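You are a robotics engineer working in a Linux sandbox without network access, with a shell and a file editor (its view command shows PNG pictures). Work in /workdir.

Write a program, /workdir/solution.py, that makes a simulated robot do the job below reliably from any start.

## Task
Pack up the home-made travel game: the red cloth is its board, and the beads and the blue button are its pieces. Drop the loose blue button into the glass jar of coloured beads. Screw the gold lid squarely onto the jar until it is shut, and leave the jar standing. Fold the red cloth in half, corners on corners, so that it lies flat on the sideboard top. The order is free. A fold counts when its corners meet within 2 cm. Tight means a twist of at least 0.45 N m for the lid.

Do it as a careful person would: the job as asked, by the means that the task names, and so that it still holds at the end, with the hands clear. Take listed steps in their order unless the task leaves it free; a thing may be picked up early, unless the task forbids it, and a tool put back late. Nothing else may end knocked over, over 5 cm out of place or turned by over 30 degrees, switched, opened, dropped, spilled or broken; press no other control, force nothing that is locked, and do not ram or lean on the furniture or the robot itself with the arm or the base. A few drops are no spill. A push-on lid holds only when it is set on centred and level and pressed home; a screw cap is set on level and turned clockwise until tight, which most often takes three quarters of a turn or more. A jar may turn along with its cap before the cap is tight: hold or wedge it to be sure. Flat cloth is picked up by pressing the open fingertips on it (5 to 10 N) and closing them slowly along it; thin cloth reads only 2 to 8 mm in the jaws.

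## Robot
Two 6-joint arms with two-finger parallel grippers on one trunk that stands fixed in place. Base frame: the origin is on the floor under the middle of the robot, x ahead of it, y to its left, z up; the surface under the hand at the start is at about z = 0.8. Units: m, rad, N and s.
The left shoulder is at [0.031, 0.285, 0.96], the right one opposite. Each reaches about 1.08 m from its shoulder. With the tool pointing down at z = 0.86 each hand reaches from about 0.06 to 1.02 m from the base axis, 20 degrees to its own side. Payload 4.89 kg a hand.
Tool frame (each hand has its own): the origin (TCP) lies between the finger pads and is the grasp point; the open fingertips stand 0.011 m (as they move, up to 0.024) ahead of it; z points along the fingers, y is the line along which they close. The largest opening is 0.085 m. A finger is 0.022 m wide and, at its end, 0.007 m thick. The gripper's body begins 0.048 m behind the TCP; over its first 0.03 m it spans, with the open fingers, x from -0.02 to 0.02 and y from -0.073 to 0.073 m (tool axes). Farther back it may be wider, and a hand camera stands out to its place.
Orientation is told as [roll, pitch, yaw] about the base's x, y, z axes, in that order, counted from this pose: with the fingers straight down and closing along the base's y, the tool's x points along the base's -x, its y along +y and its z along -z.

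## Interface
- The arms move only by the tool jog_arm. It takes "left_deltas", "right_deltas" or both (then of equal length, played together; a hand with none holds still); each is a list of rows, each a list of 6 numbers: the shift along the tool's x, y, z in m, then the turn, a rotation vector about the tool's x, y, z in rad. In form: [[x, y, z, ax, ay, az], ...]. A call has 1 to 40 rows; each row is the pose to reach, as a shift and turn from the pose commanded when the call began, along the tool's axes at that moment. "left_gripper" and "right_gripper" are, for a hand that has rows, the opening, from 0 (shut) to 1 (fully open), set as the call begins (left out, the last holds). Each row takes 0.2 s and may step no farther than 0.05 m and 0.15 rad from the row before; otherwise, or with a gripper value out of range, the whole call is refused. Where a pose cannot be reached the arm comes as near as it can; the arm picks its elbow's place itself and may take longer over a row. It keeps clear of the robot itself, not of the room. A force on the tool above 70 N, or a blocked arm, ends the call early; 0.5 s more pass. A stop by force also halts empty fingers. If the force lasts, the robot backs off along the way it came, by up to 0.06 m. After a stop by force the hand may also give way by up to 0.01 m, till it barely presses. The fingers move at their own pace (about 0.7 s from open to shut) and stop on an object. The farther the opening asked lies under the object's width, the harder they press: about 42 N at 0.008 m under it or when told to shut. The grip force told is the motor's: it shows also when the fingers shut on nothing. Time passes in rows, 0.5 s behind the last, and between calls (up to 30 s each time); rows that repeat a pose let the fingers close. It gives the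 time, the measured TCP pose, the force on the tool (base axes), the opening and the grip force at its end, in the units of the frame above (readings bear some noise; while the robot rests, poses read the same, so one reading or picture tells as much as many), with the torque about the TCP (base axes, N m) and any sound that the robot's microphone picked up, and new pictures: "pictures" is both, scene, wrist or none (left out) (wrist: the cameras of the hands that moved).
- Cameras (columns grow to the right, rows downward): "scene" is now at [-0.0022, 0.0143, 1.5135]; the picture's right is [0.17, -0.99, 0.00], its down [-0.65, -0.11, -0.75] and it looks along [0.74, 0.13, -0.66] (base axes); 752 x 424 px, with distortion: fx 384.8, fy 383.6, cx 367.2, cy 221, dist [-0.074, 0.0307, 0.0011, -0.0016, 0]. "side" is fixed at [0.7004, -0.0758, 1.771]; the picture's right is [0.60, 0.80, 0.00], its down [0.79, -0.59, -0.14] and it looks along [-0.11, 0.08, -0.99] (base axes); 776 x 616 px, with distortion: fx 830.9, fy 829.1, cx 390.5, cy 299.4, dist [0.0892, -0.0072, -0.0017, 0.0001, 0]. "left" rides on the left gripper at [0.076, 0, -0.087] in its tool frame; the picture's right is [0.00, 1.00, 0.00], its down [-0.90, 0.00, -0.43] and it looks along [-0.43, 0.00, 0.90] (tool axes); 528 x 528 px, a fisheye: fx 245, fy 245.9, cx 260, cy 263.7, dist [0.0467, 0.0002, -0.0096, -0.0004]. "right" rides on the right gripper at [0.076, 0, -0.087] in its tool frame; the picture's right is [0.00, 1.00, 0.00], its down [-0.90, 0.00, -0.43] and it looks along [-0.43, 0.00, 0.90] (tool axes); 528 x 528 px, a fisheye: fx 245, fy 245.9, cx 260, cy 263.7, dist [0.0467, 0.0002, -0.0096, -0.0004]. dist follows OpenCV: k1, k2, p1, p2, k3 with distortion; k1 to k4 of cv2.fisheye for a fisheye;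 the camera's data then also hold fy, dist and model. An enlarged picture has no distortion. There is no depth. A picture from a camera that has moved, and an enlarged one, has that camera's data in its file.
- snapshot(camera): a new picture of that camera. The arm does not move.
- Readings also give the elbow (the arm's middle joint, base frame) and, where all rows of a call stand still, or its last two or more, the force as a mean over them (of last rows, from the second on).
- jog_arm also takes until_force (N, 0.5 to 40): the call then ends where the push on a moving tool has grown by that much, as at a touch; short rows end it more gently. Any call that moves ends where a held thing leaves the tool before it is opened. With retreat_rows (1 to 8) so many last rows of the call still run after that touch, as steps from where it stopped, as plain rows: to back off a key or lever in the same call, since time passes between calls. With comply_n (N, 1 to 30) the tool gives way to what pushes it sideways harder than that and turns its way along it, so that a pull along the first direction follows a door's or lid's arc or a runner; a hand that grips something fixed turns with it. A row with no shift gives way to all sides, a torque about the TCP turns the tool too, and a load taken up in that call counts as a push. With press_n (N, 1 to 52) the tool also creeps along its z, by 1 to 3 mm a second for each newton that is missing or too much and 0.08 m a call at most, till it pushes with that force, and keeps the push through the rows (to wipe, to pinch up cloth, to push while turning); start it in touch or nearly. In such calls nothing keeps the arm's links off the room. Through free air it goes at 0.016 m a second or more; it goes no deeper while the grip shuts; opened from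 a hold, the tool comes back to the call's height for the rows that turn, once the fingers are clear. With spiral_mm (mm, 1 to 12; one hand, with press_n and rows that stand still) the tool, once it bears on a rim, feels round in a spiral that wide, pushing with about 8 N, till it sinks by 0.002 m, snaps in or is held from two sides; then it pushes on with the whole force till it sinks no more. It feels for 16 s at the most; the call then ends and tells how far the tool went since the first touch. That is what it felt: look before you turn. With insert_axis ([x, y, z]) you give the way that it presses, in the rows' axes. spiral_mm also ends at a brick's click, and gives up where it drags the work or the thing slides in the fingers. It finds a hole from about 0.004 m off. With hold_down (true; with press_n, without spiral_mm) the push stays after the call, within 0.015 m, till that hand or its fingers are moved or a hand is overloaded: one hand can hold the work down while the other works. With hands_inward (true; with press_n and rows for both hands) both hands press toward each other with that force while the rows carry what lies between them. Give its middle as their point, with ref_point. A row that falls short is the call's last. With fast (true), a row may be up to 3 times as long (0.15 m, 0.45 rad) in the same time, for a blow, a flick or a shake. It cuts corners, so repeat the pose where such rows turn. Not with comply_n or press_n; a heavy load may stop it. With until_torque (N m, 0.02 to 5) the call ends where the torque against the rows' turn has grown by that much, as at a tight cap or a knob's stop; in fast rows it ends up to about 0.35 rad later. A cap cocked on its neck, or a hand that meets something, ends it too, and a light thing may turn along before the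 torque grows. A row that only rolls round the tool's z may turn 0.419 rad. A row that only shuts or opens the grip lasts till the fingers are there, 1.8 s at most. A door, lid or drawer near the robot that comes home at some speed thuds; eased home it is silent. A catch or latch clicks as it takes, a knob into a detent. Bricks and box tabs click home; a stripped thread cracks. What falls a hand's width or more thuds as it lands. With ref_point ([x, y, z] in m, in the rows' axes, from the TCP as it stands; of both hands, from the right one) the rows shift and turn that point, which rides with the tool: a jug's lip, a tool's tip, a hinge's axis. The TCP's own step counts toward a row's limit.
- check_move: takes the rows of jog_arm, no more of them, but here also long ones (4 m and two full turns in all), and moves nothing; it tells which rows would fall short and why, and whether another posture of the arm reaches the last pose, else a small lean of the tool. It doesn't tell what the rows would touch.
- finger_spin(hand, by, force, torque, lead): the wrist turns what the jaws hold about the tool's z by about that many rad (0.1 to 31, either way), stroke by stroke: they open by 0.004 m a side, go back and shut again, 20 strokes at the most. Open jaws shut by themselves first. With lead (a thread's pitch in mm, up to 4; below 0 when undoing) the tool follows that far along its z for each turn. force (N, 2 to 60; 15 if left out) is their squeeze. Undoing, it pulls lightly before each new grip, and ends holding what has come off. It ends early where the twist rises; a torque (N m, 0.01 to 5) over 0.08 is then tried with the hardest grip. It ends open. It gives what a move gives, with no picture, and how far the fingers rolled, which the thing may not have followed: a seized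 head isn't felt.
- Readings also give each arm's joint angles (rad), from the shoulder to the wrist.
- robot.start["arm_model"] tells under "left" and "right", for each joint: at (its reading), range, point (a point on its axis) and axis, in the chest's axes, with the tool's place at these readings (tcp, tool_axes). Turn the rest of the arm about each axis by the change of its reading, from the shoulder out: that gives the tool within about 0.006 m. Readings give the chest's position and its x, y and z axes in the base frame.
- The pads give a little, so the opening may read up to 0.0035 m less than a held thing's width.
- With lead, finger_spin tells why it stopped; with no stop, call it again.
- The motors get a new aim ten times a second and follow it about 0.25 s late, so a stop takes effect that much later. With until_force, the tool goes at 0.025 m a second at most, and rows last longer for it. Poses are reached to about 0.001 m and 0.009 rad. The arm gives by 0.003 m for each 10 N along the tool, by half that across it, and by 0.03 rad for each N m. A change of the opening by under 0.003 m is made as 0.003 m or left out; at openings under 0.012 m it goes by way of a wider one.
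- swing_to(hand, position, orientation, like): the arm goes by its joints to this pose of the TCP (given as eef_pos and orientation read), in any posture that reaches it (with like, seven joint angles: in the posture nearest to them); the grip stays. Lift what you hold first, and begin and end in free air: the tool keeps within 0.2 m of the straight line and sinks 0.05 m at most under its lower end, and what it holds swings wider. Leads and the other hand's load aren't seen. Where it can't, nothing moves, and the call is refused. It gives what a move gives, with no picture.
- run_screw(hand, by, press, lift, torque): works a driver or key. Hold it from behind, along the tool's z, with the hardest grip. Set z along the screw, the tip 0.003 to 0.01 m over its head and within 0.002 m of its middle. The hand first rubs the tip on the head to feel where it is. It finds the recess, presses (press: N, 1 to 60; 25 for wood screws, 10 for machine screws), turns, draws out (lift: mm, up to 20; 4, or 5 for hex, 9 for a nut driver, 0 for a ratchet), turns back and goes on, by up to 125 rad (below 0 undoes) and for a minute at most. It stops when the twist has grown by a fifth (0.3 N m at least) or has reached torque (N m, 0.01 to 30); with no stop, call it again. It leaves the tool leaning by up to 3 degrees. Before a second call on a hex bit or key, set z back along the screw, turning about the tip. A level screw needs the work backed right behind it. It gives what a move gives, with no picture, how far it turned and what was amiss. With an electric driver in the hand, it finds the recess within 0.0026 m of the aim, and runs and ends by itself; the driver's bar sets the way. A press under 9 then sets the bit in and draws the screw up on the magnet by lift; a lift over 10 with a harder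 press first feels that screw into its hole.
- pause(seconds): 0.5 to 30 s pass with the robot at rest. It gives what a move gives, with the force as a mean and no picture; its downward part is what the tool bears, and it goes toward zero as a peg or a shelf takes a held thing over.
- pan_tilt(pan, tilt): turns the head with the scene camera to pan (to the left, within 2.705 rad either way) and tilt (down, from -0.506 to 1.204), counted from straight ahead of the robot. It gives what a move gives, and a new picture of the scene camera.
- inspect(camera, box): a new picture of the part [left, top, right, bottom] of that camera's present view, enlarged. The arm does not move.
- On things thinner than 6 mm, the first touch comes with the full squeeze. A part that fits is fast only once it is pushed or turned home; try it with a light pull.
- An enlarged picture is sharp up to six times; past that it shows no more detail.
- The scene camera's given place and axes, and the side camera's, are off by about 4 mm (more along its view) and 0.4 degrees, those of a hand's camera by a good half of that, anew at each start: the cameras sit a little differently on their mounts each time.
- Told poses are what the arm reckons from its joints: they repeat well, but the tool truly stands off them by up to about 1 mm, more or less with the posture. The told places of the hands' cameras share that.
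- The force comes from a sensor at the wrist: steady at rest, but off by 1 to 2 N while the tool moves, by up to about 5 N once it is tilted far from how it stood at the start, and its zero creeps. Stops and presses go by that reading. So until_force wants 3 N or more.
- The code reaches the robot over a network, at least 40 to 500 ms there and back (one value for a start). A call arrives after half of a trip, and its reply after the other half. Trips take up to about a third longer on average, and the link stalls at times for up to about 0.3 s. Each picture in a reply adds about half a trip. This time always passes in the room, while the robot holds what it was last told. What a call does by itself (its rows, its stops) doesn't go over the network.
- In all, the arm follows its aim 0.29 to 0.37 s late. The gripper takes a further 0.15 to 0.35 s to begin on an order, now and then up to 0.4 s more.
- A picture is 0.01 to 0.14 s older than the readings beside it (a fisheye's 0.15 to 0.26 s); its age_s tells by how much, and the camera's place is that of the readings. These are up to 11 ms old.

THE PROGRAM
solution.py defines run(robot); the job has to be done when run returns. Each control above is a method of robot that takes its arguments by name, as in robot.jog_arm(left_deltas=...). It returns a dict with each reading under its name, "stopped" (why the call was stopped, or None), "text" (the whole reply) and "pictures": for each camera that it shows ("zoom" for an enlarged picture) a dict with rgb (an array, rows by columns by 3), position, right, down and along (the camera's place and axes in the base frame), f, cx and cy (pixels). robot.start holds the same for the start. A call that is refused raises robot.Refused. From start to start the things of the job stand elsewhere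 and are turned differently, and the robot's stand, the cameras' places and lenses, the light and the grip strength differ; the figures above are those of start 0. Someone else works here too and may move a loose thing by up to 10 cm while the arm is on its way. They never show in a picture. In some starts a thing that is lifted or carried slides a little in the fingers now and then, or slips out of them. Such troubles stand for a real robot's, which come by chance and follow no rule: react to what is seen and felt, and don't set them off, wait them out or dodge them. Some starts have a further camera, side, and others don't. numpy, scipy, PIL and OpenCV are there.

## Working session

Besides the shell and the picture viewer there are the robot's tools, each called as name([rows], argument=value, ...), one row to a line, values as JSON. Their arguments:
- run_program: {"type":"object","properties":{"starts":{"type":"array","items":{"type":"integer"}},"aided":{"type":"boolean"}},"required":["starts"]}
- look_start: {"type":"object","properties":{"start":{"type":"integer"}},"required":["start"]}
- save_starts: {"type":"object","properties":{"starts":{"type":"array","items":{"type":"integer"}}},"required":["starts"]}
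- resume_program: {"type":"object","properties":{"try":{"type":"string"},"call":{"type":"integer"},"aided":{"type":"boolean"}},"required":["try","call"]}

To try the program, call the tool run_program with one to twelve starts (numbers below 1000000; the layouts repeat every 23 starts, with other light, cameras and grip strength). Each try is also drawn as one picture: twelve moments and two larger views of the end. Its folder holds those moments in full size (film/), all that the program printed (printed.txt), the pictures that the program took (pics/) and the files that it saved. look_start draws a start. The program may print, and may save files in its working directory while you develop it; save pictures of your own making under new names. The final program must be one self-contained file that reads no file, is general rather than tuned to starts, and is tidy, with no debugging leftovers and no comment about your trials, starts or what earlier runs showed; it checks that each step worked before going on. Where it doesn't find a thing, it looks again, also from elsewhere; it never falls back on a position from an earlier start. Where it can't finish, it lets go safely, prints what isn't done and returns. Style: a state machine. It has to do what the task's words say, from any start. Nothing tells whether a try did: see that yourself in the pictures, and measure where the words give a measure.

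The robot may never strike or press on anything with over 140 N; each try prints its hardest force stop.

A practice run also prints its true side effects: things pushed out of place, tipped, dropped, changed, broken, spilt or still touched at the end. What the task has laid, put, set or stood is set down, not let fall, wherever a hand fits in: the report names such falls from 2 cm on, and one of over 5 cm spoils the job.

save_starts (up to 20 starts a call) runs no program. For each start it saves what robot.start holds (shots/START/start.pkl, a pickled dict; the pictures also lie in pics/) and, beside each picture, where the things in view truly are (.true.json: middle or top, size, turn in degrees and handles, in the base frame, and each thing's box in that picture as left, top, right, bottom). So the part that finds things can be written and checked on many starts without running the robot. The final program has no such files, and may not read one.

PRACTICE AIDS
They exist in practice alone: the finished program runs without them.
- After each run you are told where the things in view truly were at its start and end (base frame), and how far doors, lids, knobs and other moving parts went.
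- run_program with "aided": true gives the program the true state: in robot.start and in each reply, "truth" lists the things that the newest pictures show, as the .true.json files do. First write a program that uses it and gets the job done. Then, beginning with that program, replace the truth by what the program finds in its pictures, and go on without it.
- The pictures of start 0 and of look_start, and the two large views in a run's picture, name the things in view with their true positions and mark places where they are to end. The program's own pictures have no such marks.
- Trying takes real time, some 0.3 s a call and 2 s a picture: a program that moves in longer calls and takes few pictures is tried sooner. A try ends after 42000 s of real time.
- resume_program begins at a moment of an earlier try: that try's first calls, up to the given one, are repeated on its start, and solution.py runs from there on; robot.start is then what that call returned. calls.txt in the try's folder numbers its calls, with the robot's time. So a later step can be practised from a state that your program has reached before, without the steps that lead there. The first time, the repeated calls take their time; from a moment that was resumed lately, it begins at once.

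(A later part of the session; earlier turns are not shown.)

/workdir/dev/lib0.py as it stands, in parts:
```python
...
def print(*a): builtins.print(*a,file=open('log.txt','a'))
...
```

run_program(starts=[312,313,314,315,316,317,318,319,320,321,322])

```text
start 312: the program ran to its end; ended at 286 s after 128 calls; force stops 0; side effects: none; picture: runs/056_start312/film.png
truly, at the start (base frame, m): button middle [0.747, -0.391, 0.802], turned -134.0 degrees; bead jar middle [0.893, -0.081, 0.854], turned 81.0 degrees; red patch middle [0.67, -0.02, 0.8], its own corners [[0.539, -0.096, 0.8], [0.789, -0.114, 0.8], [0.801, 0.056, 0.8], [0.551, 0.074, 0.8]], 100% lying open; sideboard top top [0.72, 0.15, 0.8], turned -90.0 degrees; press dial middle [0.511, 0.29, 0.85], turned to 0.0 degrees (shut 0.0, open 270.0); heart pattern middle [0.585, -0.38, 0.8], its own corners [[0.475, -0.235, 0.8], [0.485, -0.532, 0.8], [0.695, -0.525, 0.8], [0.685, -0.228, 0.8]], 100% lying open; press power key middle [0.518, 0.355, 0.832], slid to -0.0 (shut 0.0, open 0.002)
truly, at the end (base frame, m): button middle [0.89, -0.076, 0.834], turned -159.0 degrees; bead jar middle [0.895, -0.081, 0.854], turned 81.0 degrees; red patch middle [0.613, -0.015, 0.802], its own corners [[0.552, -0.096, 0.8], [0.546, -0.092, 0.808], [0.568, 0.073, 0.806], [0.564, 0.074, 0.8]], 49% lying open; sideboard top top [0.72, 0.15, 0.8], turned -90.0 degrees; press dial middle [0.511, 0.29, 0.85], turned to 0.0 degrees (shut 0.0, open 270.0); press power key middle [0.518, 0.355, 0.832], slid to -0.0 (shut 0.0, open 0.002); heart pattern middle [0.585, -0.38, 0.8], its own corners [[0.475, -0.235, 0.8], [0.485, -0.532, 0.8], [0.695, -0.525, 0.8], [0.685, -0.228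, 0.8]], 100% lying open; heat press middle [0.672, 0.485, 0.867], turned -90.0 degrees
truly, parts that move: press dial turns from 0 (shut) to 270 (open) degrees: 0 at the start, 0 to 0 on the way, 0 at the end; press power key slides from 0 (shut) to 2 (open) mm: -0 at the start, -0 to -0 on the way, -0 at the end; small buttons drawer slides from 0 (shut) to 90 (open) mm: 0 at the start, 0 to 0 on the way, 0 at the end; small stones drawer slides from 0 (shut) to 90 (open) mm: 0 at the start, 0 to 0 on the way, 0 at the end; small thread drawer slides from 0 (shut) to 90 (open) mm: 0 at the start, 0 to 0 on the way, 0 at the end; small spares drawer slides from 0 (shut) to 90 (open) mm: 0 at the start, 0 to 0 on the way, 0 at the end; top sideboard drawer slides from 0 (shut) to 408 (open) mm: 0 at the start, 0 to 0 on the way, 0 at the end; press platen turns from 0 (shut) to 55 (open) degrees: 55 at the start, 55 to 55 on the way, 55 at the end
0 s: find_board
0 s: survey
15 s: choose
15 s: bring_jar
48 s: choose
48 s: pick_button
64 s: drop_button
83 s: check_button
87 s: choose
87 s: bring_lid
87 s: hold_jar
110 s: pick_lid
125 s: seat_lid
147 s: screw_lid
180 s: tighten_lid
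    0.67 N m after 0.70 turns
203 s: choose
203 s: inspect_cloth
211 s: fold_cloth
233 s: smooth_corners
247 s: check_fold
249 s: choose
249 s: return_jar
280 s: choose
280 s: finish
done: the button is in the jar
done: the lid is screwed shut
done: the cloth is folded
done: the jar stands in its own place

start 313: the program ran to its end; ended at 362 s after 147 calls; force stops 0; side effects: none; picture: runs/056_start313/film.png
truly, at the start (base frame, m): button middle [0.723, -0.279, 0.802], turned 99.0 degrees; bead jar middle [0.843, 0.03, 0.854], turned 121.0 degrees; red patch middle [0.67, 0.03, 0.8], its own corners [[0.539, -0.046, 0.8], [0.789, -0.064, 0.8], [0.801, 0.106, 0.8], [0.551, 0.123, 0.8]], 100% lying open; sideboard top top [0.72, 0.2, 0.8], turned -90.0 degrees; press dial middle [0.511, 0.34, 0.85], turned to 0.0 degrees (shut 0.0, open 270.0); press power key middle [0.518, 0.405, 0.832], slid to -0.0 (shut 0.0, open 0.002); heart pattern middle [0.585, -0.33, 0.8], its own corners [[0.475, -0.185, 0.8], [0.485, -0.482, 0.8], [0.695, -0.475, 0.8], [0.685, -0.178, 0.8]], 100% lying open
truly, at the end (base frame, m): button middle [0.84, 0.026, 0.835], turned 152.0 degrees; bead jar middle [0.844, 0.03, 0.854], turned 122.0 degrees; red patch middle [0.613, 0.035, 0.802], its own corners [[0.549, -0.044, 0.8], [0.547, -0.042, 0.806], [0.57, 0.122, 0.805], [0.566, 0.125, 0.8]], 49% lying open; sideboard top top [0.72, 0.2, 0.8], turned -90.0 degrees; press dial middle [0.511, 0.34, 0.85], turned to 0.0 degrees (shut 0.0, open 270.0); press power key middle [0.518, 0.405, 0.832], slid to -0.0 (shut 0.0, open 0.002); heart pattern middle [0.585, -0.33, 0.8], its own corners [[0.475, -0.185, 0.8], [0.485, -0.482, 0.8], [0.695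, -0.475, 0.8], [0.685, -0.178, 0.8]], 100% lying open
truly, parts that move: press dial turns from 0 (shut) to 270 (open) degrees: 0 at the start, 0 to 0 on the way, 0 at the end; press power key slides from 0 (shut) to 2 (open) mm: -0 at the start, -0 to -0 on the way, -0 at the end; small buttons drawer slides from 0 (shut) to 90 (open) mm: 0 at the start, 0 to 0 on the way, 0 at the end; small stones drawer slides from 0 (shut) to 90 (open) mm: 0 at the start, 0 to 0 on the way, 0 at the end; small thread drawer slides from 0 (shut) to 90 (open) mm: 0 at the start, 0 to 0 on the way, 0 at the end; small spares drawer slides from 0 (shut) to 90 (open) mm: 0 at the start, 0 to 0 on the way, 0 at the end; top sideboard drawer slides from 0 (shut) to 408 (open) mm: 0 at the start, 0 to 0 on the way, 0 at the end; press platen turns from 0 (shut) to 55 (open) degrees: 55 at the start, 55 to 55 on the way, 55 at the end
0 s: find_board
0 s: survey
18 s: choose
18 s: bring_jar
54 s: choose
54 s: pick_button
    the button is not to be seen where it was
67 s: recover
72 s: survey
92 s: choose
92 s: pick_button
119 s: drop_button
140 s: check_button
144 s: choose
144 s: bring_lid
144 s: hold_jar
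170 s: pick_lid
186 s: seat_lid
204 s: screw_lid
241 s: tighten_lid
    0.69 N m after 0.69 turns
269 s: choose
269 s: inspect_cloth
278 s: fold_cloth
304 s: smooth_corners
319 s: check_fold
321 s: choose
321 s: return_jar
355 s: choose
355 s: finish
done: the button is in the jar
done: the lid is screwed shut
done: the cloth is folded
done: the jar stands in its own place

start 314: the program ran to its end; ended at 291 s after 136 calls; force stops 0; side effects: none; picture: runs/056_start314/film.png
truly, at the start (base frame, m): button middle [0.796, -0.355, 0.802], turned 4.0 degrees; bead jar middle [0.839, 0.018, 0.854], turned 32.0 degrees; red patch middle [0.67, -0.02, 0.8], its own corners [[0.539, -0.096, 0.8], [0.789, -0.114, 0.8], [0.801, 0.056, 0.8], [0.551, 0.073, 0.8]], 100% lying open; sideboard top top [0.72, 0.15, 0.8], turned -90.0 degrees; press dial middle [0.511, 0.29, 0.85], turned to 0.0 degrees (shut 0.0, open 270.0); press power key middle [0.518, 0.355, 0.832], slid to -0.0 (shut 0.0, open 0.002); heart pattern middle [0.585, -0.38, 0.8], its own corners [[0.475, -0.235, 0.8], [0.485, -0.532, 0.8], [0.695, -0.525, 0.8], [0.685, -0.228, 0.8]], 100% lying open; press platen middle [0.687, 0.57, 1.048], turned to 55.0 degrees (shut 0.0, open 55.0)
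truly, at the end (base frame, m): button middle [0.842, 0.015, 0.833], turned -42.0 degrees; bead jar middle [0.841, 0.017, 0.854], turned 32.0 degrees; red patch middle [0.612, -0.014, 0.802], its own corners [[0.548, -0.093, 0.8], [0.544, -0.089, 0.805], [0.572, 0.072, 0.807], [0.565, 0.076, 0.8]], 49% lying open; sideboard top top [0.72, 0.15, 0.8], turned -90.0 degrees; press dial middle [0.511, 0.29, 0.85], turned to 0.0 degrees (shut 0.0, open 270.0); press power key middle [0.518, 0.355, 0.832], slid to -0.0 (shut 0.0, open 0.002); heart pattern middle [0.585, -0.38, 0.8], its own corners [[0.475, -0.235, 0.8], [0.485, -0.532, 0.8], [0.695, -0.525, 0.8], [0.685, -0.228, 0.8]], 100% lying open
truly, parts that move: press dial turns from 0 (shut) to 270 (open) degrees: 0 at the start, 0 to 0 on the way, 0 at the end; press power key slides from 0 (shut) to 2 (open) mm: -0 at the start, -0 to -0 on the way, -0 at the end; press platen turns from 0 (shut) to 55 (open) degrees: 55 at the start, 55 to 55 on the way, 55 at the end; small buttons drawer slides from 0 (shut) to 90 (open) mm: 0 at the start, 0 to 0 on the way, 0 at the end; small stones drawer slides from 0 (shut) to 90 (open) mm: 0 at the start, 0 to 0 on the way, 0 at the end; small thread drawer slides from 0 (shut) to 90 (open) mm: 0 at the start, 0 to 0 on the way, 0 at the end; small spares drawer slides from 0 (shut) to 90 (open) mm: 0 at the start, 0 to 0 on the way, 0 at the end; top sideboard drawer slides from 0 (shut) to 408 (open) mm: 0 at the start, 0 to 0 on the way, 0 at the end
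0 s: find_board
0 s: survey
14 s: choose
14 s: bring_jar
45 s: choose
45 s: pick_button
45 s: draw_button_out
67 s: pick_button
80 s: drop_button
99 s: check_button
102 s: choose
102 s: bring_lid
102 s: hold_jar
125 s: pick_lid
139 s: seat_lid
160 s: screw_lid
192 s: tighten_lid
    0.69 N m after 0.70 turns
213 s: choose
213 s: inspect_cloth
222 s: fold_cloth
243 s: smooth_corners
256 s: check_fold
258 s: choose
258 s: return_jar
285 s: choose
285 s: finish
done: the button is in the jar
done: the lid is screwed shut
done: the cloth is folded
done: the jar stands in its own place

start 315: the program ran to its end; ended at 317 s after 150 calls; force stops 0; side effects: none; picture: runs/056_start315/film.png
truly, at the start (base frame, m): button middle [0.747, -0.439, 0.802], turned -28.0 degrees; bead jar middle [0.812, 0.015, 0.854], turned -168.0 degrees; red patch middle [0.67, -0.02, 0.8], its own corners [[0.54, -0.096, 0.8], [0.789, -0.114, 0.8], [0.801, 0.056, 0.8], [0.551, 0.073, 0.8]], 100% lying open; sideboard top top [0.72, 0.15, 0.8], turned -90.0 degrees; press dial middle [0.511, 0.29, 0.85], turned to 0.0 degrees (shut 0.0, open 270.0); press power key middle [0.518, 0.355, 0.832], slid to -0.0 (shut 0.0, open 0.002); heart pattern middle [0.585, -0.38, 0.8], its own corners [[0.475, -0.235, 0.8], [0.485, -0.532, 0.8], [0.695, -0.525, 0.8], [0.685, -0.228, 0.8]], 100% lying open; press platen middle [0.687, 0.57, 1.048], turned to 55.0 degrees (shut 0.0, open 55.0); heat press middle [0.673, 0.485, 0.867], turned -90.0 degrees
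truly, at the end (base frame, m): button middle [0.826, -0.004, 0.835], turned 54.0 degrees; bead jar middle [0.814, 0.014, 0.854], turned -175.0 degrees; red patch middle [0.616, -0.008, 0.802], its own corners [[0.548, -0.084, 0.8], [0.545, -0.078, 0.804], [0.584, 0.081, 0.807], [0.572, 0.084, 0.8]], 49% lying open; sideboard top top [0.72, 0.15, 0.8], turned -90.0 degrees; press dial middle [0.511, 0.29, 0.85], turned to 0.0 degrees (shut 0.0, open 270.0); press power key middle [0.518, 0.355, 0.832], slid to -0.0 (shut 0.0, open 0.002); heart pattern middle [0.585, -0.38, 0.8], its own corners [[0.475, -0.235, 0.8], [0.485, -0.532, 0.8], [0.695, -0.525, 0.8], [0.685, -0.228, 0.8]], 100% lying open; heat press middle [0.673, 0.485, 0.867], turned -90.0 degrees
truly, parts that move: press dial turns from 0 (shut) to 270 (open) degrees: 0 at the start, 0 to 0 on the way, 0 at the end; press power key slides from 0 (shut) to 2 (open) mm: -0 at the start, -0 to -0 on the way, -0 at the end; press platen turns from 0 (shut) to 55 (open) degrees: 55 at the start, 55 to 55 on the way, 55 at the end; small buttons drawer slides from 0 (shut) to 90 (open) mm: 0 at the start, 0 to 0 on the way, 0 at the end; small stones drawer slides from 0 (shut) to 90 (open) mm: 0 at the start, 0 to 0 on the way, 0 at the end; small thread drawer slides from 0 (shut) to 90 (open) mm: 0 at the start, 0 to 0 on the way, 0 at the end; small spares drawer slides from 0 (shut) to 90 (open) mm: 0 at the start, 0 to 0 on the way, 0 at the end; top sideboard drawer slides from 0 (shut) to 408 (open) mm: 0 at the start, 0 to 0 on the way, 0 at the end
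0 s: find_board
0 s: survey
14 s: choose
14 s: bring_jar
45 s: choose
45 s: pick_button
64 s: drop_button
    a move was stopped: stopped in row 25 (right hand): the held thing left the tool; the commanded pose is now the measured one
71 s: recover
74 s: survey
90 s: choose
90 s: pick_button
111 s: drop_button
127 s: check_button
130 s: choose
130 s: bring_lid
130 s: hold_jar
153 s: pick_lid
167 s: seat_lid
184 s: screw_lid
216 s: tighten_lid
    0.67 N m after 0.70 turns
238 s: choose
238 s: inspect_cloth
247 s: fold_cloth
268 s: smooth_corners
282 s: check_fold
283 s: choose
283 s: return_jar
312 s: choose
312 s: finish
done: the button is in the jar
done: the lid is screwed shut
done: the cloth is folded
done: the jar stands in its own place

start 316: the program ran to its end; ended at 298 s after 135 calls; force stops 0; side effects: none; picture: runs/056_start316/film.png
truly, at the start (base frame, m): button middle [0.868, -0.268, 0.802], turned 147.0 degrees; bead jar middle [0.805, -0.052, 0.854], turned -174.0 degrees; red patch middle [0.62, -0.02, 0.8], its own corners [[0.489, -0.096, 0.8], [0.739, -0.114, 0.8], [0.751, 0.056, 0.8], [0.501, 0.073, 0.8]], 100% lying open; sideboard top top [0.67, 0.15, 0.8], turned -90.0 degrees; press dial middle [0.461, 0.29, 0.85], turned to 0.0 degrees (shut 0.0, open 270.0); heart pattern middle [0.535, -0.38, 0.8], its own corners [[0.425, -0.235, 0.8], [0.435, -0.532, 0.8], [0.645, -0.525, 0.8], [0.635, -0.228, 0.8]], 100% lying open; press power key middle [0.468, 0.355, 0.832], slid to -0.0 (shut 0.0, open 0.002)
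truly, at the end (base frame, m): button middle [0.823, -0.06, 0.834], turned 145.0 degrees; bead jar middle [0.807, -0.052, 0.854], turned -175.0 degrees; red patch middle [0.559, -0.015, 0.802], its own corners [[0.501, -0.099, 0.8], [0.501, -0.092, 0.805], [0.517, 0.07, 0.805], [0.505, 0.071, 0.8]], 49% lying open; sideboard top top [0.67, 0.15, 0.8], turned -90.0 degrees; press dial middle [0.461, 0.29, 0.85], turned to 0.0 degrees (shut 0.0, open 270.0); press power key middle [0.468, 0.355, 0.832], slid to -0.0 (shut 0.0, open 0.002); heart pattern middle [0.535, -0.38, 0.8], its own corners [[0.425, -0.235, 0.8], [0.435, -0.532, 0.8], [0.645, -0.525, 0.8], [0.635, -0.228, 0.8]], 100% lying open; heat press middle [0.623, 0.485, 0.867], turned -90.0 degrees; press platen middle [0.637, 0.57, 1.048], turned to 55.0 degrees (shut 0.0, open 55.0)
truly, parts that move: press dial turns from 0 (shut) to 270 (open) degrees: 0 at the start, 0 to 0 on the way, 0 at the end; press power key slides from 0 (shut) to 2 (open) mm: -0 at the start, -0 to -0 on the way, -0 at the end; small buttons drawer slides from 0 (shut) to 90 (open) mm: 0 at the start, 0 to 0 on the way, 0 at the end; small stones drawer slides from 0 (shut) to 90 (open) mm: 0 at the start, 0 to 0 on the way, 0 at the end; small thread drawer slides from 0 (shut) to 90 (open) mm: 0 at the start, 0 to 0 on the way, 0 at the end; small spares drawer slides from 0 (shut) to 90 (open) mm: 0 at the start, 0 to 0 on the way, 0 at the end; top sideboard drawer slides from 0 (shut) to 408 (open) mm: 0 at the start, 0 to 0 on the way, 0 at the end; press platen turns from 0 (shut) to 55 (open) degrees: 55 at the start, 55 to 55 on the way, 55 at the end
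0 s: find_board
0 s: survey
14 s: choose
14 s: bring_jar
45 s: choose
45 s: pick_button
45 s: draw_button_out
69 s: pick_button
84 s: drop_button
102 s: check_button
105 s: choose
105 s: bring_lid
105 s: hold_jar
128 s: pick_lid
142 s: seat_lid
166 s: screw_lid
198 s: tighten_lid
    0.67 N m after 0.70 turns
220 s: choose
220 s: inspect_cloth
228 s: fold_cloth
249 s: smooth_corners
262 s: check_fold
264 s: choose
264 s: return_jar
293 s: choose
293 s: finish
done: the button is in the jar
done: the lid is screwed shut
done: the cloth is folded
done: the jar stands in its own place

start 317: the program ran to its end; ended at 368 s after 153 calls; force stops 0; side effects: none; picture: runs/056_start317/film.png
truly, at the start (base frame, m): button middle [0.74, -0.27, 0.802], turned 52.0 degrees; bead jar middle [0.729, 0.161, 0.854], turned -77.0 degrees; red patch middle [0.62, -0.02, 0.8], its own corners [[0.489, -0.096, 0.8], [0.739, -0.114, 0.8], [0.751, 0.056, 0.8], [0.501, 0.074, 0.8]], 100% lying open; sideboard top top [0.67, 0.15, 0.8], turned -90.0 degrees; press platen middle [0.637, 0.57, 1.048], turned to 55.0 degrees (shut 0.0, open 55.0); press dial middle [0.461, 0.29, 0.85], turned to 0.0 degrees (shut 0.0, open 270.0); heat press middle [0.622, 0.485, 0.867], turned -90.0 degrees; press power key middle [0.468, 0.355, 0.832], slid to -0.0 (shut 0.0, open 0.002); heat press cord middle [0.808, 0.303, 0.813]; heart pattern middle [0.535, -0.38, 0.8], its own corners [[0.425, -0.235, 0.8], [0.435, -0.532, 0.8], [0.645, -0.525, 0.8], [0.635, -0.228, 0.8]], 100% lying open; heat press plug middle [0.938, 0.28, 0.9], turned -90.0 degrees; lid middle [0.82, 0.13, 0.807], turned -90.0 degrees; pen pot middle [0.86, -0.18, 0.849], turned -90.0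 degrees; small buttons drawer middle [0.851, -0.359, 0.885], slid to 0.0 (shut 0.0, open 0.09)
truly, at the end (base frame, m): button middle [0.737, 0.178, 0.835], turned 59.0 degrees; bead jar middle [0.73, 0.16, 0.854], turned -78.0 degrees; red patch middle [0.556, -0.015, 0.802], its own corners [[0.493, -0.094, 0.8], [0.491, -0.092, 0.807], [0.508, 0.072, 0.805], [0.509, 0.075, 0.8]], 49% lying open; sideboard top top [0.67, 0.15, 0.8], turned -90.0 degrees; press dial middle [0.461, 0.29, 0.85], turned to 0.0 degrees (shut 0.0, open 270.0); press power key middle [0.468, 0.355, 0.832], slid to -0.0 (shut 0.0, open 0.002); heart pattern middle [0.535, -0.38, 0.8], its own corners [[0.425, -0.235, 0.8], [0.435, -0.532, 0.8], [0.645, -0.525, 0.8], [0.635, -0.228, 0.8]], 100% lying open; heat press middle [0.622, 0.485, 0.867], turned -90.0 degrees; press platen middle [0.637, 0.57, 1.048], turned to 55.0 degrees (shut 0.0, open 55.0)
truly, parts that move: press platen turns from 0 (shut) to 55 (open) degrees: 55 at the start, 55 to 55 on the way, 55 at the end; press dial turns from 0 (shut) to 270 (open) degrees: 0 at the start, 0 to 0 on the way, 0 at the end; press power key slides from 0 (shut) to 2 (open) mm: -0 at the start, -0 to -0 on the way, -0 at the end; small buttons drawer slides from 0 (shut) to 90 (open) mm: 0 at the start, 0 to 0 on the way, 0 at the end; small stones drawer slides from 0 (shut) to 90 (open) mm: 0 at the start, 0 to 0 on the way, 0 at the end; small thread drawer slides from 0 (shut) to 90 (open) mm: 0 at the start, 0 to 0 on the way, 0 at the end; small spares drawer slides from 0 (shut) to 90 (open) mm: 0 at the start, 0 to 0 on the way, 0 at the end; top sideboard drawer slides from 0 (shut) to 408 (open) mm: 0 at the start,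 0 to 0 on the way, 0 at the end
0 s: find_board
0 s: survey
18 s: choose
18 s: bring_jar
52 s: choose
52 s: pick_button
    the button is 6.9 cm from where it was
65 s: recover
70 s: survey
88 s: choose
88 s: pick_button
88 s: draw_button_out
118 s: pick_button
134 s: drop_button
154 s: check_button
158 s: choose
158 s: bring_lid
158 s: hold_jar
184 s: pick_lid
200 s: seat_lid
218 s: screw_lid
254 s: tighten_lid
    0.68 N m after 0.70 turns
280 s: choose
280 s: inspect_cloth
289 s: fold_cloth
314 s: smooth_corners
329 s: check_fold
331 s: choose
331 s: return_jar
362 s: choose
362 s: finish
done: the button is in the jar
done: the lid is screwed shut
done: the cloth is folded
done: the jar stands in its own place

start 318: the program ran to its end; ended at 298 s after 147 calls; force stops 0; side effects: none; picture: runs/056_start318/film.png
truly, at the start (base frame, m): button middle [0.511, -0.188, 0.802], turned -71.0 degrees; bead jar middle [0.786, -0.033, 0.854], turned -2.0 degrees; red patch middle [0.62, -0.02, 0.8], its own corners [[0.489, -0.096, 0.8], [0.739, -0.114, 0.8], [0.751, 0.056, 0.8], [0.501, 0.074, 0.8]], 100% lying open; sideboard top top [0.67, 0.15, 0.8], turned -90.0 degrees; press dial middle [0.461, 0.29, 0.85], turned to 0.0 degrees (shut 0.0, open 270.0); press power key middle [0.468, 0.355, 0.832], slid to -0.0 (shut 0.0, open 0.002); press platen middle [0.637, 0.57, 1.048], turned to 55.0 degrees (shut 0.0, open 55.0); heart pattern middle [0.535, -0.38, 0.8], its own corners [[0.425, -0.235, 0.8], [0.435, -0.532, 0.8], [0.645, -0.525, 0.8], [0.635, -0.228, 0.8]], 100% lying open; heat press middle [0.622, 0.485, 0.867], turned -90.0 degrees
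truly, at the end (base frame, m): button middle [0.784, -0.029, 0.833], turned -77.0 degrees; bead jar middle [0.788, -0.032, 0.854], turned 3.0 degrees; red patch middle [0.562, -0.014, 0.802], its own corners [[0.5, -0.095, 0.8], [0.495, -0.09, 0.809], [0.514, 0.075, 0.803], [0.512, 0.075, 0.8]], 49% lying open; sideboard top top [0.67, 0.15, 0.8], turned -90.0 degrees; press dial middle [0.461, 0.29, 0.85], turned to 0.0 degrees (shut 0.0, open 270.0); press power key middle [0.468, 0.355, 0.832], slid to -0.0 (shut 0.0, open 0.002); heart pattern middle [0.535, -0.38, 0.8], its own corners [[0.425, -0.235, 0.8], [0.435, -0.532, 0.8], [0.645, -0.525, 0.8], [0.635, -0.228, 0.8]], 100% lying open; heat press middle [0.622, 0.485, 0.867], turned -90.0 degrees; press platen middle [0.637, 0.57, 1.048], turned to 55.0 degrees (shut 0.0, open 55.0)
truly, parts that move: press dial turns from 0 (shut) to 270 (open) degrees: 0 at the start, 0 to 0 on the way, 0 at the end; press power key slides from 0 (shut) to 2 (open) mm: -0 at the start, -0 to -0 on the way, -0 at the end; press platen turns from 0 (shut) to 55 (open) degrees: 55 at the start, 55 to 55 on the way, 55 at the end; small buttons drawer slides from 0 (shut) to 90 (open) mm: 0 at the start, 0 to 0 on the way, 0 at the end; small stones drawer slides from 0 (shut) to 90 (open) mm: 0 at the start, 0 to 0 on the way, 0 at the end; small thread drawer slides from 0 (shut) to 90 (open) mm: 0 at the start, 0 to 0 on the way, 0 at the end; small spares drawer slides from 0 (shut) to 90 (open) mm: 0 at the start, 0 to 0 on the way, 0 at the end; top sideboard drawer slides from 0 (shut) to 408 (open) mm: 0 at the start, 0 to 0 on the way, 0 at the end
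0 s: find_board
0 s: survey
14 s: choose
14 s: bring_jar
44 s: choose
44 s: pick_button
58 s: drop_button
73 s: check_button
76 s: choose
76 s: bring_lid
76 s: hold_jar
100 s: pick_lid
113 s: seat_lid
130 s: screw_lid
161 s: tighten_lid
    0.69 N m after 0.69 turns
184 s: choose
184 s: inspect_cloth
192 s: fold_cloth
213 s: smooth_corners
226 s: check_fold
228 s: choose
228 s: return_jar
    a move was stopped: stopped in row 6 (right hand): the held thing left the tool; the commanded pose is now the measured one
247 s: recover
248 s: survey
264 s: choose
264 s: return_jar
293 s: choose
293 s: finish
done: the button is in the jar
done: the lid is screwed shut
done: the cloth is folded
done: the jar stands in its own place

start 319: the program ran to its end; ended at 275 s after 125 calls; force stops 0; side effects: none; picture: runs/056_start319/film.png
truly, at the start (base frame, m): button middle [0.66, -0.181, 0.802], turned 38.0 degrees; bead jar middle [0.839, -0.021, 0.854], turned -15.0 degrees; red patch middle [0.67, -0.02, 0.8], its own corners [[0.539, -0.096, 0.8], [0.789, -0.114, 0.8], [0.801, 0.056, 0.8], [0.551, 0.073, 0.8]], 100% lying open; sideboard top top [0.72, 0.15, 0.8], turned -90.0 degrees; press dial middle [0.511, 0.29, 0.85], turned to 0.0 degrees (shut 0.0, open 270.0); press power key middle [0.518, 0.355, 0.832], slid to -0.0 (shut 0.0, open 0.002); press platen middle [0.687, 0.57, 1.048], turned to 55.0 degrees (shut 0.0, open 55.0); heart pattern middle [0.585, -0.38, 0.8], its own corners [[0.475, -0.235, 0.8], [0.485, -0.532, 0.8], [0.695, -0.525, 0.8], [0.685, -0.228, 0.8]], 100% lying open; heat press middle [0.673, 0.485, 0.867], turned -90.0 degrees
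truly, at the end (base frame, m): button middle [0.847, -0.021, 0.835], turned 78.0 degrees; bead jar middle [0.84, -0.02, 0.854], turned -16.0 degrees; red patch middle [0.611, -0.015, 0.802], its own corners [[0.548, -0.095, 0.8], [0.542, -0.091, 0.808], [0.566, 0.074, 0.809], [0.563, 0.075, 0.8]], 50% lying open; sideboard top top [0.72, 0.15, 0.8], turned -90.0 degrees; press dial middle [0.511, 0.29, 0.85], turned to 0.0 degrees (shut 0.0, open 270.0); press power key middle [0.518, 0.355, 0.832], slid to -0.0 (shut 0.0, open 0.002); heart pattern middle [0.585, -0.38, 0.8], its own corners [[0.475, -0.235, 0.8], [0.485, -0.532, 0.8], [0.695, -0.525, 0.8], [0.685, -0.228, 0.8]], 100% lying open
truly, parts that move: press dial turns from 0 (shut) to 270 (open) degrees: 0 at the start, 0 to 0 on the way, 0 at the end; press power key slides from 0 (shut) to 2 (open) mm: -0 at the start, -0 to -0 on the way, -0 at the end; press platen turns from 0 (shut) to 55 (open) degrees: 55 at the start, 55 to 55 on the way, 55 at the end; small buttons drawer slides from 0 (shut) to 90 (open) mm: 0 at the start, 0 to 0 on the way, 0 at the end; small stones drawer slides from 0 (shut) to 90 (open) mm: 0 at the start, 0 to 0 on the way, 0 at the end; small thread drawer slides from 0 (shut) to 90 (open) mm: 0 at the start, 0 to 0 on the way, 0 at the end; small spares drawer slides from 0 (shut) to 90 (open) mm: 0 at the start, 0 to 0 on the way, 0 at the end; top sideboard drawer slides from 0 (shut) to 408 (open) mm: 0 at the start, 0 to 0 on the way, 0 at the end
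0 s: find_board
0 s: survey
15 s: choose
15 s: bring_jar
48 s: choose
48 s: pick_button
62 s: drop_button
79 s: check_button
83 s: choose
83 s: bring_lid
83 s: hold_jar
106 s: pick_lid
120 s: seat_lid
138 s: screw_lid
171 s: tighten_lid
    0.66 N m after 0.70 turns
194 s: choose
194 s: inspect_cloth
202 s: fold_cloth
224 s: smooth_corners
238 s: check_fold
240 s: choose
240 s: return_jar
269 s: choose
269 s: finish
done: the button is in the jar
done: the lid is screwed shut
done: the cloth is folded
done: the jar stands in its own place

start 320: the program ran to its end; ended at 275 s after 127 calls; force stops 0; side effects: none; picture: runs/056_start320/film.png
truly, at the start (base frame, m): button middle [0.734, -0.246, 0.802], turned 80.0 degrees; bead jar middle [0.912, 0.01, 0.854], turned -132.0 degrees; red patch middle [0.67, 0.03, 0.8], its own corners [[0.539, -0.046, 0.8], [0.789, -0.064, 0.8], [0.801, 0.106, 0.8], [0.551, 0.123, 0.8]], 100% lying open; sideboard top top [0.72, 0.2, 0.8], turned -90.0 degrees; press dial middle [0.511, 0.34, 0.85], turned to 0.0 degrees (shut 0.0, open 270.0); heart pattern middle [0.585, -0.33, 0.8], its own corners [[0.475, -0.185, 0.8], [0.485, -0.482, 0.8], [0.695, -0.475, 0.8], [0.685, -0.178, 0.8]], 100% lying open; press power key middle [0.518, 0.405, 0.832], slid to -0.0 (shut 0.0, open 0.002); press platen middle [0.687, 0.62, 1.048], turned to 55.0 degrees (shut 0.0, open 55.0)
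truly, at the end (base frame, m): button middle [0.92, 0.018, 0.836], turned 40.0 degrees; bead jar middle [0.912, 0.01, 0.854], turned -133.0 degrees; red patch middle [0.613, 0.035, 0.802], its own corners [[0.552, -0.045, 0.8], [0.55, -0.043, 0.807], [0.564, 0.122, 0.807], [0.564, 0.124, 0.8]], 49% lying open; sideboard top top [0.72, 0.2, 0.8], turned -90.0 degrees; press dial middle [0.511, 0.34, 0.85], turned to 0.0 degrees (shut 0.0, open 270.0); press power key middle [0.518, 0.405, 0.832], slid to -0.0 (shut 0.0, open 0.002); heart pattern middle [0.585, -0.33, 0.8], its own corners [[0.475, -0.185, 0.8], [0.485, -0.482, 0.8], [0.695, -0.475, 0.8], [0.685, -0.178, 0.8]], 100% lying open
truly, parts that move: press dial turns from 0 (shut) to 270 (open) degrees: 0 at the start, 0 to 0 on the way, 0 at the end; press power key slides from 0 (shut) to 2 (open) mm: -0 at the start, -0 to -0 on the way, -0 at the end; press platen turns from 0 (shut) to 55 (open) degrees: 55 at the start, 55 to 55 on the way, 55 at the end; small buttons drawer slides from 0 (shut) to 90 (open) mm: 0 at the start, 0 to 0 on the way, 0 at the end; small stones drawer slides from 0 (shut) to 90 (open) mm: 0 at the start, 0 to 0 on the way, 0 at the end; small thread drawer slides from 0 (shut) to 90 (open) mm: 0 at the start, 0 to 0 on the way, 0 at the end; small spares drawer slides from 0 (shut) to 90 (open) mm: 0 at the start, 0 to 0 on the way, 0 at the end; top sideboard drawer slides from 0 (shut) to 408 (open) mm: 0 at the start, 0 to 0 on the way, 0 at the end
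0 s: find_board
0 s: survey
14 s: choose
14 s: bring_jar
47 s: choose
47 s: pick_button
65 s: drop_button
83 s: check_button
86 s: choose
86 s: bring_lid
86 s: hold_jar
109 s: pick_lid
123 s: seat_lid
140 s: screw_lid
172 s: tighten_lid
    0.68 N m after 0.70 turns
194 s: choose
194 s: inspect_cloth
202 s: fold_cloth
224 s: smooth_corners
237 s: check_fold
239 s: choose
239 s: return_jar
269 s: choose
269 s: finish
done: the button is in the jar
done: the lid is screwed shut
done: the cloth is folded
done: the jar stands in its own place

start 321: the program ran to its end; ended at 297 s after 130 calls; force stops 0; side effects: none; picture: runs/056_start321/film.png
truly, at the start (base frame, m): button middle [0.706, -0.321, 0.802], turned 74.0 degrees; bead jar middle [0.79, 0.023, 0.854], turned -163.0 degrees; red patch middle [0.62, 0.03, 0.8], its own corners [[0.489, -0.046, 0.8], [0.739, -0.064, 0.8], [0.751, 0.106, 0.8], [0.501, 0.124, 0.8]], 100% lying open; sideboard top top [0.67, 0.2, 0.8], turned -90.0 degrees; press dial middle [0.461, 0.34, 0.85], turned to 0.0 degrees (shut 0.0, open 270.0); press platen middle [0.637, 0.62, 1.048], turned to 55.0 degrees (shut 0.0, open 55.0); press power key middle [0.468, 0.405, 0.832], slid to -0.0 (shut 0.0, open 0.002); heat press middle [0.622, 0.535, 0.867], turned -90.0 degrees; heart pattern middle [0.535, -0.33, 0.8], its own corners [[0.425, -0.185, 0.8], [0.435, -0.482, 0.8], [0.645, -0.475, 0.8], [0.635, -0.178, 0.8]], 100% lying open; heat press cord middle [0.808, 0.353, 0.813]; lid middle [0.82, 0.18, 0.807], turned -90.0 degrees; heat press plug middle [0.938, 0.33, 0.9], turned -90.0 degrees
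truly, at the end (base frame, m): button middle [0.805, 0.011, 0.834], turned 93.0 degrees; bead jar middle [0.792, 0.024, 0.854], turned -163.0 degrees; red patch middle [0.561, 0.033, 0.802], its own corners [[0.498, -0.047, 0.8], [0.499, -0.044, 0.805], [0.512, 0.119, 0.808], [0.512, 0.122, 0.8]], 49% lying open; sideboard top top [0.67, 0.2, 0.8], turned -90.0 degrees; press dial middle [0.461, 0.34, 0.85], turned to 0.0 degrees (shut 0.0, open 270.0); press power key middle [0.468, 0.405, 0.832], slid to -0.0 (shut 0.0, open 0.002); heart pattern middle [0.535, -0.33, 0.8], its own corners [[0.425, -0.185, 0.8], [0.435, -0.482, 0.8], [0.645, -0.475, 0.8], [0.635, -0.178, 0.8]], 100% lying open; heat press middle [0.622, 0.535, 0.867], turned -90.0 degrees
truly, parts that move: press dial turns from 0 (shut) to 270 (open) degrees: 0 at the start, 0 to 0 on the way, 0 at the end; press platen turns from 0 (shut) to 55 (open) degrees: 55 at the start, 55 to 55 on the way, 55 at the end; press power key slides from 0 (shut) to 2 (open) mm: -0 at the start, -0 to -0 on the way, -0 at the end; small buttons drawer slides from 0 (shut) to 90 (open) mm: 0 at the start, 0 to 0 on the way, 0 at the end; small stones drawer slides from 0 (shut) to 90 (open) mm: 0 at the start, 0 to 0 on the way, 0 at the end; small thread drawer slides from 0 (shut) to 90 (open) mm: 0 at the start, 0 to 0 on the way, 0 at the end; small spares drawer slides from 0 (shut) to 90 (open) mm: 0 at the start, 0 to 0 on the way, 0 at the end; top sideboard drawer slides from 0 (shut) to 408 (open) mm: 0 at the start, 0 to 0 on the way, 0 at the end
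0 s: find_board
0 s: survey
16 s: choose
16 s: bring_jar
49 s: choose
49 s: pick_button
69 s: drop_button
89 s: check_button
92 s: choose
92 s: bring_lid
92 s: hold_jar
117 s: pick_lid
131 s: seat_lid
153 s: screw_lid
187 s: tighten_lid
    0.67 N m after 0.70 turns
212 s: choose
212 s: inspect_cloth
221 s: fold_cloth
245 s: smooth_corners
259 s: check_fold
261 s: choose
261 s: return_jar
291 s: choose
291 s: finish
done: the button is in the jar
done: the lid is screwed shut
done: the cloth is folded
done: the jar stands in its own place

start 322: the program ran to its end; ended at 277 s after 126 calls; force stops 0; side effects: none; picture: runs/056_start322/film.png
truly, at the start (base frame, m): button middle [0.713, -0.184, 0.802], turned -161.0 degrees; bead jar middle [0.814, 0.03, 0.854], turned -67.0 degrees; red patch middle [0.62, -0.02, 0.8], its own corners [[0.489, -0.096, 0.8], [0.739, -0.114, 0.8], [0.751, 0.056, 0.8], [0.501, 0.073, 0.8]], 100% lying open; sideboard top top [0.67, 0.15, 0.8], turned -90.0 degrees; press dial middle [0.461, 0.29, 0.85], turned to 0.0 degrees (shut 0.0, open 270.0); press power key middle [0.468, 0.355, 0.832], slid to -0.0 (shut 0.0, open 0.002); press platen middle [0.637, 0.57, 1.048], turned to 55.0 degrees (shut 0.0, open 55.0); heart pattern middle [0.535, -0.38, 0.8], its own corners [[0.425, -0.235, 0.8], [0.435, -0.532, 0.8], [0.645, -0.525, 0.8], [0.635, -0.228, 0.8]], 100% lying open; heat press middle [0.623, 0.485, 0.867], turned -90.0 degrees
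truly, at the end (base frame, m): button middle [0.808, 0.032, 0.834], turned 171.0 degrees; bead jar middle [0.815, 0.029, 0.854], turned -64.0 degrees; red patch middle [0.561, -0.016, 0.802], its own corners [[0.499, -0.096, 0.8], [0.495, -0.095, 0.805], [0.512, 0.071, 0.807], [0.512, 0.074, 0.8]], 50% lying open; sideboard top top [0.67, 0.15, 0.8], turned -90.0 degrees; press dial middle [0.461, 0.29, 0.85], turned to 0.0 degrees (shut 0.0, open 270.0); press power key middle [0.468, 0.355, 0.832], slid to -0.0 (shut 0.0, open 0.002); heart pattern middle [0.535, -0.38, 0.8], its own corners [[0.425, -0.235, 0.8], [0.435, -0.532, 0.8], [0.645, -0.525, 0.8], [0.635, -0.228, 0.8]], 100% lying open; heat press middle [0.623, 0.485, 0.867], turned -90.0 degrees; press platen middle [0.637, 0.57, 1.048], turned to 55.0 degrees (shut 0.0, open 55.0)
truly, parts that move: press dial turns from 0 (shut) to 270 (open) degrees: 0 at the start, 0 to 0 on the way, 0 at the end; press power key slides from 0 (shut) to 2 (open) mm: -0 at the start, -0 to -0 on the way, -0 at the end; press platen turns from 0 (shut) to 55 (open) degrees: 55 at the start, 55 to 55 on the way, 55 at the end; small buttons drawer slides from 0 (shut) to 90 (open) mm: 0 at the start, 0 to 0 on the way, 0 at the end; small stones drawer slides from 0 (shut) to 90 (open) mm: 0 at the start, 0 to 0 on the way, 0 at the end; small thread drawer slides from 0 (shut) to 90 (open) mm: 0 at the start, 0 to 0 on the way, 0 at the end; small spares drawer slides from 0 (shut) to 90 (open) mm: 0 at the start, 0 to 0 on the way, 0 at the end; top sideboard drawer slides from 0 (shut) to 408 (open) mm: 0 at the start, 0 to 0 on the way, 0 at the end
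0 s: find_board
0 s: survey
15 s: choose
15 s: bring_jar
47 s: choose
47 s: pick_button
66 s: drop_button
83 s: check_button
86 s: choose
86 s: bring_lid
86 s: hold_jar
110 s: pick_lid
124 s: seat_lid
141 s: screw_lid
174 s: tighten_lid
    0.69 N m after 0.70 turns
196 s: choose
196 s: inspect_cloth
204 s: fold_cloth
227 s: smooth_corners
240 s: check_fold
242 s: choose
242 s: return_jar
271 s: choose
271 s: finish
done: the button is in the jar
done: the lid is screwed shut
done: the cloth is folded
done: the jar stands in its own place
```

```bash
cd /workdir && ls runs/056_start315 runs/056_start315/film; python3 - <<'E'
import numpy as np
# true end corners, jar start/end and button end as reported by runs 054 and 056
R={300:([[.547,-.092,.8],[.543,-.086,.811],[.574,.076,.804],[.568,.077,.8]],(.914,-.029),(.915,-.027),(.936,-.034)),
301:([[.501,-.147,.8],[.496,-.143,.808],[.514,.023,.807],[.511,.023,.8]],(.841,-.058),(.843,-.056),(.832,-.061)),
302:([[.498,-.048,.8],[.497,-.041,.805],[.515,.12,.804],[.503,.122,.8]],(.789,-.01),(.791,-.009),(.808,-.016)),
303:([[.499,-.097,.8],[.499,-.095,.808],[.516,.07,.807],[.512,.073,.8]],(.837,.034),(.837,.032),(.835,.03)),
304:([[.599,-.094,.8],[.594,-.091,.809],[.614,.073,.808],[.612,.075,.8]],(1.002,.183),(.994,.182),(1.005,.197)),
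305:([[.498,-.14,.8],[.493,-.131,.811],[.529,.028,.805],[.516,.029,.8]],(.796,-.121),(.798,-.121),(.809,-.123)),
306:([[.5,-.044,.8],[.495,-.039,.81],[.524,.124,.804],[.515,.125,.8]],(.813,.068),(.815,.067),(.822,.062)),
307:([[.499,-.144,.8],[.497,-.14,.806],[.52,.024,.807],[.512,.025,.8]],(.805,-.06),(.807,-.06),(.81,-.068)),
308:([[.549,-.096,.8],[.549,-.093,.804],[.569,.072,.809],[.562,.074,.8]],(.811,.031),(.813,.031),(.804,.03)),
309:([[.601,-.145,.8],[.596,-.143,.809],[.61,.022,.806],[.613,.024,.8]],(.91,-.108),(.911,-.107),(.891,-.107)),
310:([[.55,-.096,.8],[.548,-.092,.805],[.569,.072,.805],[.564,.073,.8]],(.781,-.219),(.783,-.219),(.784,-.216)),
311:([[.497,-.145,.8],[.491,-.142,.811],[.516,.023,.807],[.513,.024,.8]],(.821,-.085),(.822,-.084),(.836,-.078)),
312:([[.552,-.096,.8],[.546,-.092,.808],[.568,.073,.806],[.564,.074,.8]],(.893,-.081),(.895,-.081),(.89,-.076)),
313:([[.549,-.044,.8],[.547,-.042,.806],[.57,.122,.805],[.566,.125,.8]],(.843,.03),(.844,.03),(.84,.026)),
314:([[.548,-.093,.8],[.544,-.089,.805],[.572,.072,.807],[.565,.076,.8]],(.839,.018),(.841,.017),(.842,.015)),
315:([[.548,-.084,.8],[.545,-.078,.804],[.584,.081,.807],[.572,.084,.8]],(.812,.015),(.814,.014),(.826,-.004)),
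316:([[.501,-.099,.8],[.501,-.092,.805],[.517,.07,.805],[.505,.071,.8]],(.805,-.052),(.807,-.052),(.823,-.06)),
317:([[.493,-.094,.8],[.491,-.092,.807],[.508,.072,.805],[.509,.075,.8]],(.729,.161),(.73,.16),(.737,.178)),
318:([[.5,-.095,.8],[.495,-.09,.809],[.514,.075,.803],[.512,.075,.8]],(.786,-.033),(.788,-.032),(.784,-.029)),
319:([[.548,-.095,.8],[.542,-.091,.808],[.566,.074,.809],[.563,.075,.8]],(.839,-.021),(.84,-.02),(.847,-.021)),
320:([[.552,-.045,.8],[.55,-.043,.807],[.564,.122,.807],[.564,.124,.8]],(.912,.01),(.912,.01),(.92,.018)),
321:([[.498,-.047,.8],[.499,-.044,.805],[.512,.119,.808],[.512,.122,.8]],(.79,.023),(.792,.024),(.805,.011)),
322:([[.499,-.096,.8],[.495,-.095,.805],[.512,.071,.807],[.512,.074,.8]],(.814,.03),(.815,.029),(.808,.032))}
n=np.linalg.norm
g={s:max(n(np.subtract(c[0],c[1])),n(np.subtract(c[2],c[3]))) for s,(c,*_) in R.items()}
print('corners mm',{s:round(1000*float(v)) for s,v in g.items()})
print('jar moved',max(n(np.subtract(a,b)) for _,a,b,_ in R.values()),'button off jar axis',max(n(np.subtract(a,b)) for _,_,a,b in R.values()))
E
cat runs/054_*/printed.txt runs/056_*/printed.txt | grep "^    " | sed 's/row [0-9]*//' | cut -c1-90 | sort | uniq -c
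```

```text
runs/056_start315:
calls.txt
film
film.png
pics
printed.txt
solution.py

runs/056_start315/film:
00_0s.png
01_23s.png
02_42s.png
03_60s.png
04_86s.png
05_111s.png
06_139s.png
07_167s.png
08_200s.png
09_235s.png
10_281s.png
11_317s.png
corners mm {300: 13, 301: 10, 302: 13, 303: 9, 304: 11, 305: 15, 306: 12, 307: 11, 308: 12, 309: 10, 310: 7, 311: 13, 312: 11, 313: 7, 314: 11, 315: 14, 316: 13, 317: 8, 318: 11, 319: 11, 320: 8, 321: 9, 322: 8}
jar moved 0.008062257748298557 button off jar axis 0.022135943621178676
      1     0.66 N m after 0.69 turns
      6     0.66 N m after 0.70 turns
      5     0.67 N m after 0.70 turns
      4     0.68 N m after 0.70 turns
      3     0.69 N m after 0.69 turns
      3     0.69 N m after 0.70 turns
      1     0.70 N m after 0.70 turns
      1     a move was stopped: stopped in  (left hand): the held thing left the tool; the command
      5     a move was stopped: stopped in  (right hand): the held thing left the tool; the comman
      1     the button is 6.9 cm from where it was
      1     the button is not to be seen where it was
      2     the jaws read 0.0 mm, which is not the button
```

View /workdir/runs/054_start305/film.png

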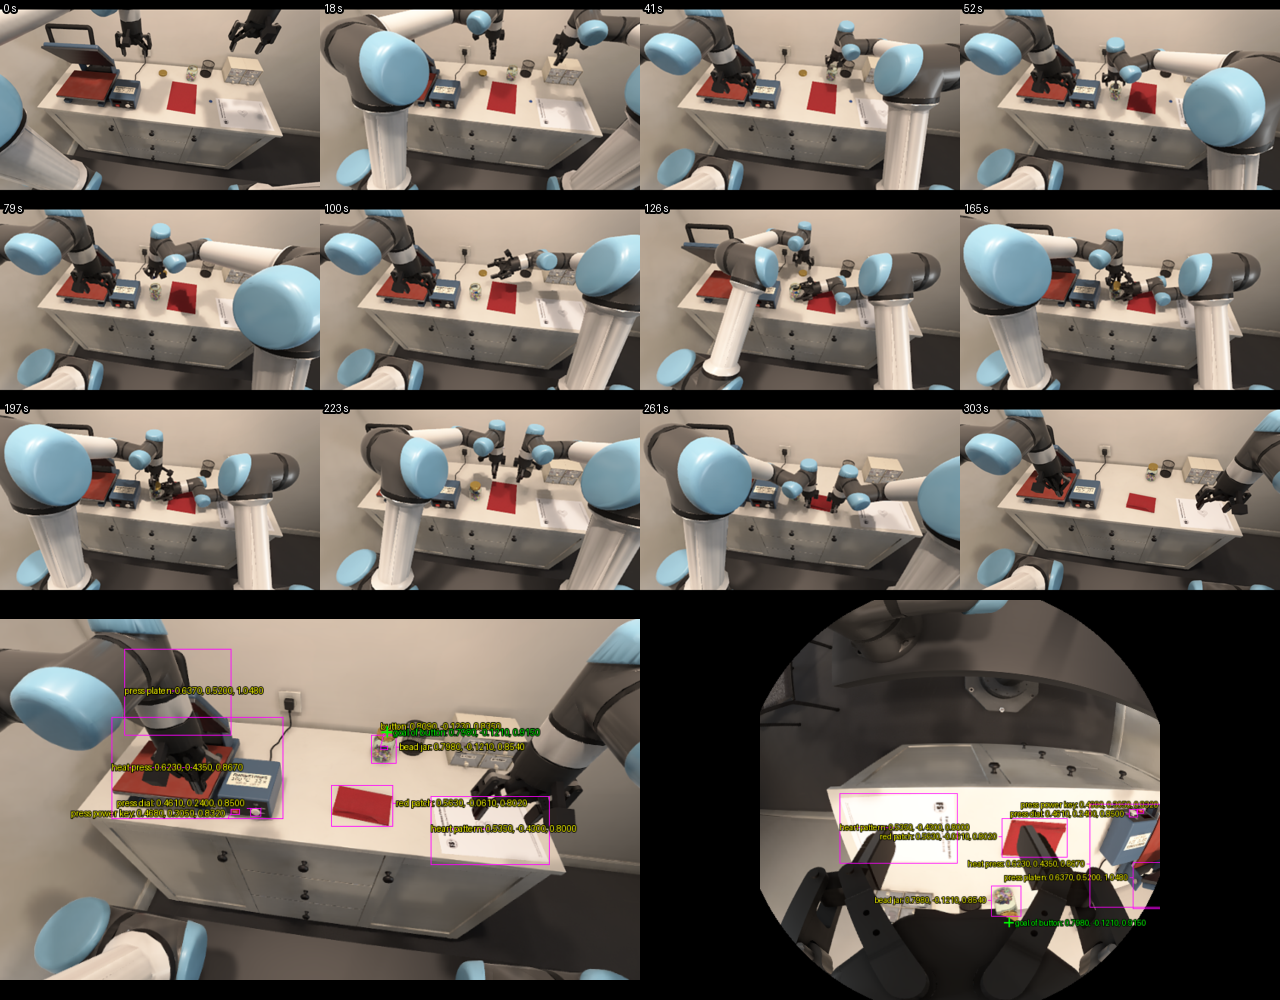

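```bash
cd /workdir && python3 - <<'E'
import cv2,glob,numpy as np
ims=[]
for d in sorted(glob.glob('runs/054_*')+glob.glob('runs/056_*')):
    i=cv2.imread(sorted(glob.glob(d+'/film/*.png'))[-1]); f=i.astype(float)
    b,g,r=cv2.split(f); m=((r-np.maximum(g,b))/(r+g+b+30)>0.27)&(g-b<8)
    n,l,st,c=cv2.connectedComponentsWithStats(m.astype(np.uint8)); k=1+st[1:,4].argmax(); x,y=c[k].astype(int)
    p=cv2.copyMakeBorder(i,150,150,150,150,0)[y+150-125:y+150+45,x+150-90:x+150+95]
    p=cv2.resize(p,None,fx=1.4,fy=1.4,interpolation=cv2.INTER_CUBIC); cv2.putText(p,d[-3:],(3,14),0,0.5,(0,255,255),1); ims.append(p)
ims.append(ims[0]*0)
cv2.imwrite('m.png',np.vstack([np.hstack(ims[i:i+6]) for i in range(0,24,6)]))
import ast,re,collections
s=open('solution.py').read(); t=ast.parse(s)
w=collections.Counter(re.findall(r'[A-Za-z_]\w*',s))
names={n.name for n in ast.walk(t) if isinstance(n,(ast.FunctionDef,ast.ClassDef))}|{n.id for n in ast.walk(t) if isinstance(n,ast.Name) and isinstance(n.ctx,ast.Store)}
print('used once:',[n for n in names if w[n]<2])
print('suspicious:',re.findall(r'.*(?:open\(|truth|pickle|DBG|sleep|start \d|trial).*',s))
E
md5sum solution.py dev/final_v2.py runs/054_start300/solution.py runs/056_start322/solution.py
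```

```text
used once: []
suspicious: []
8db62211723ade88c989e924fb76ceb5  solution.py
8db62211723ade88c989e924fb76ceb5  dev/final_v2.py
8db62211723ade88c989e924fb76ceb5  runs/054_start300/solution.py
8db62211723ade88c989e924fb76ceb5  runs/056_start322/solution.py
```

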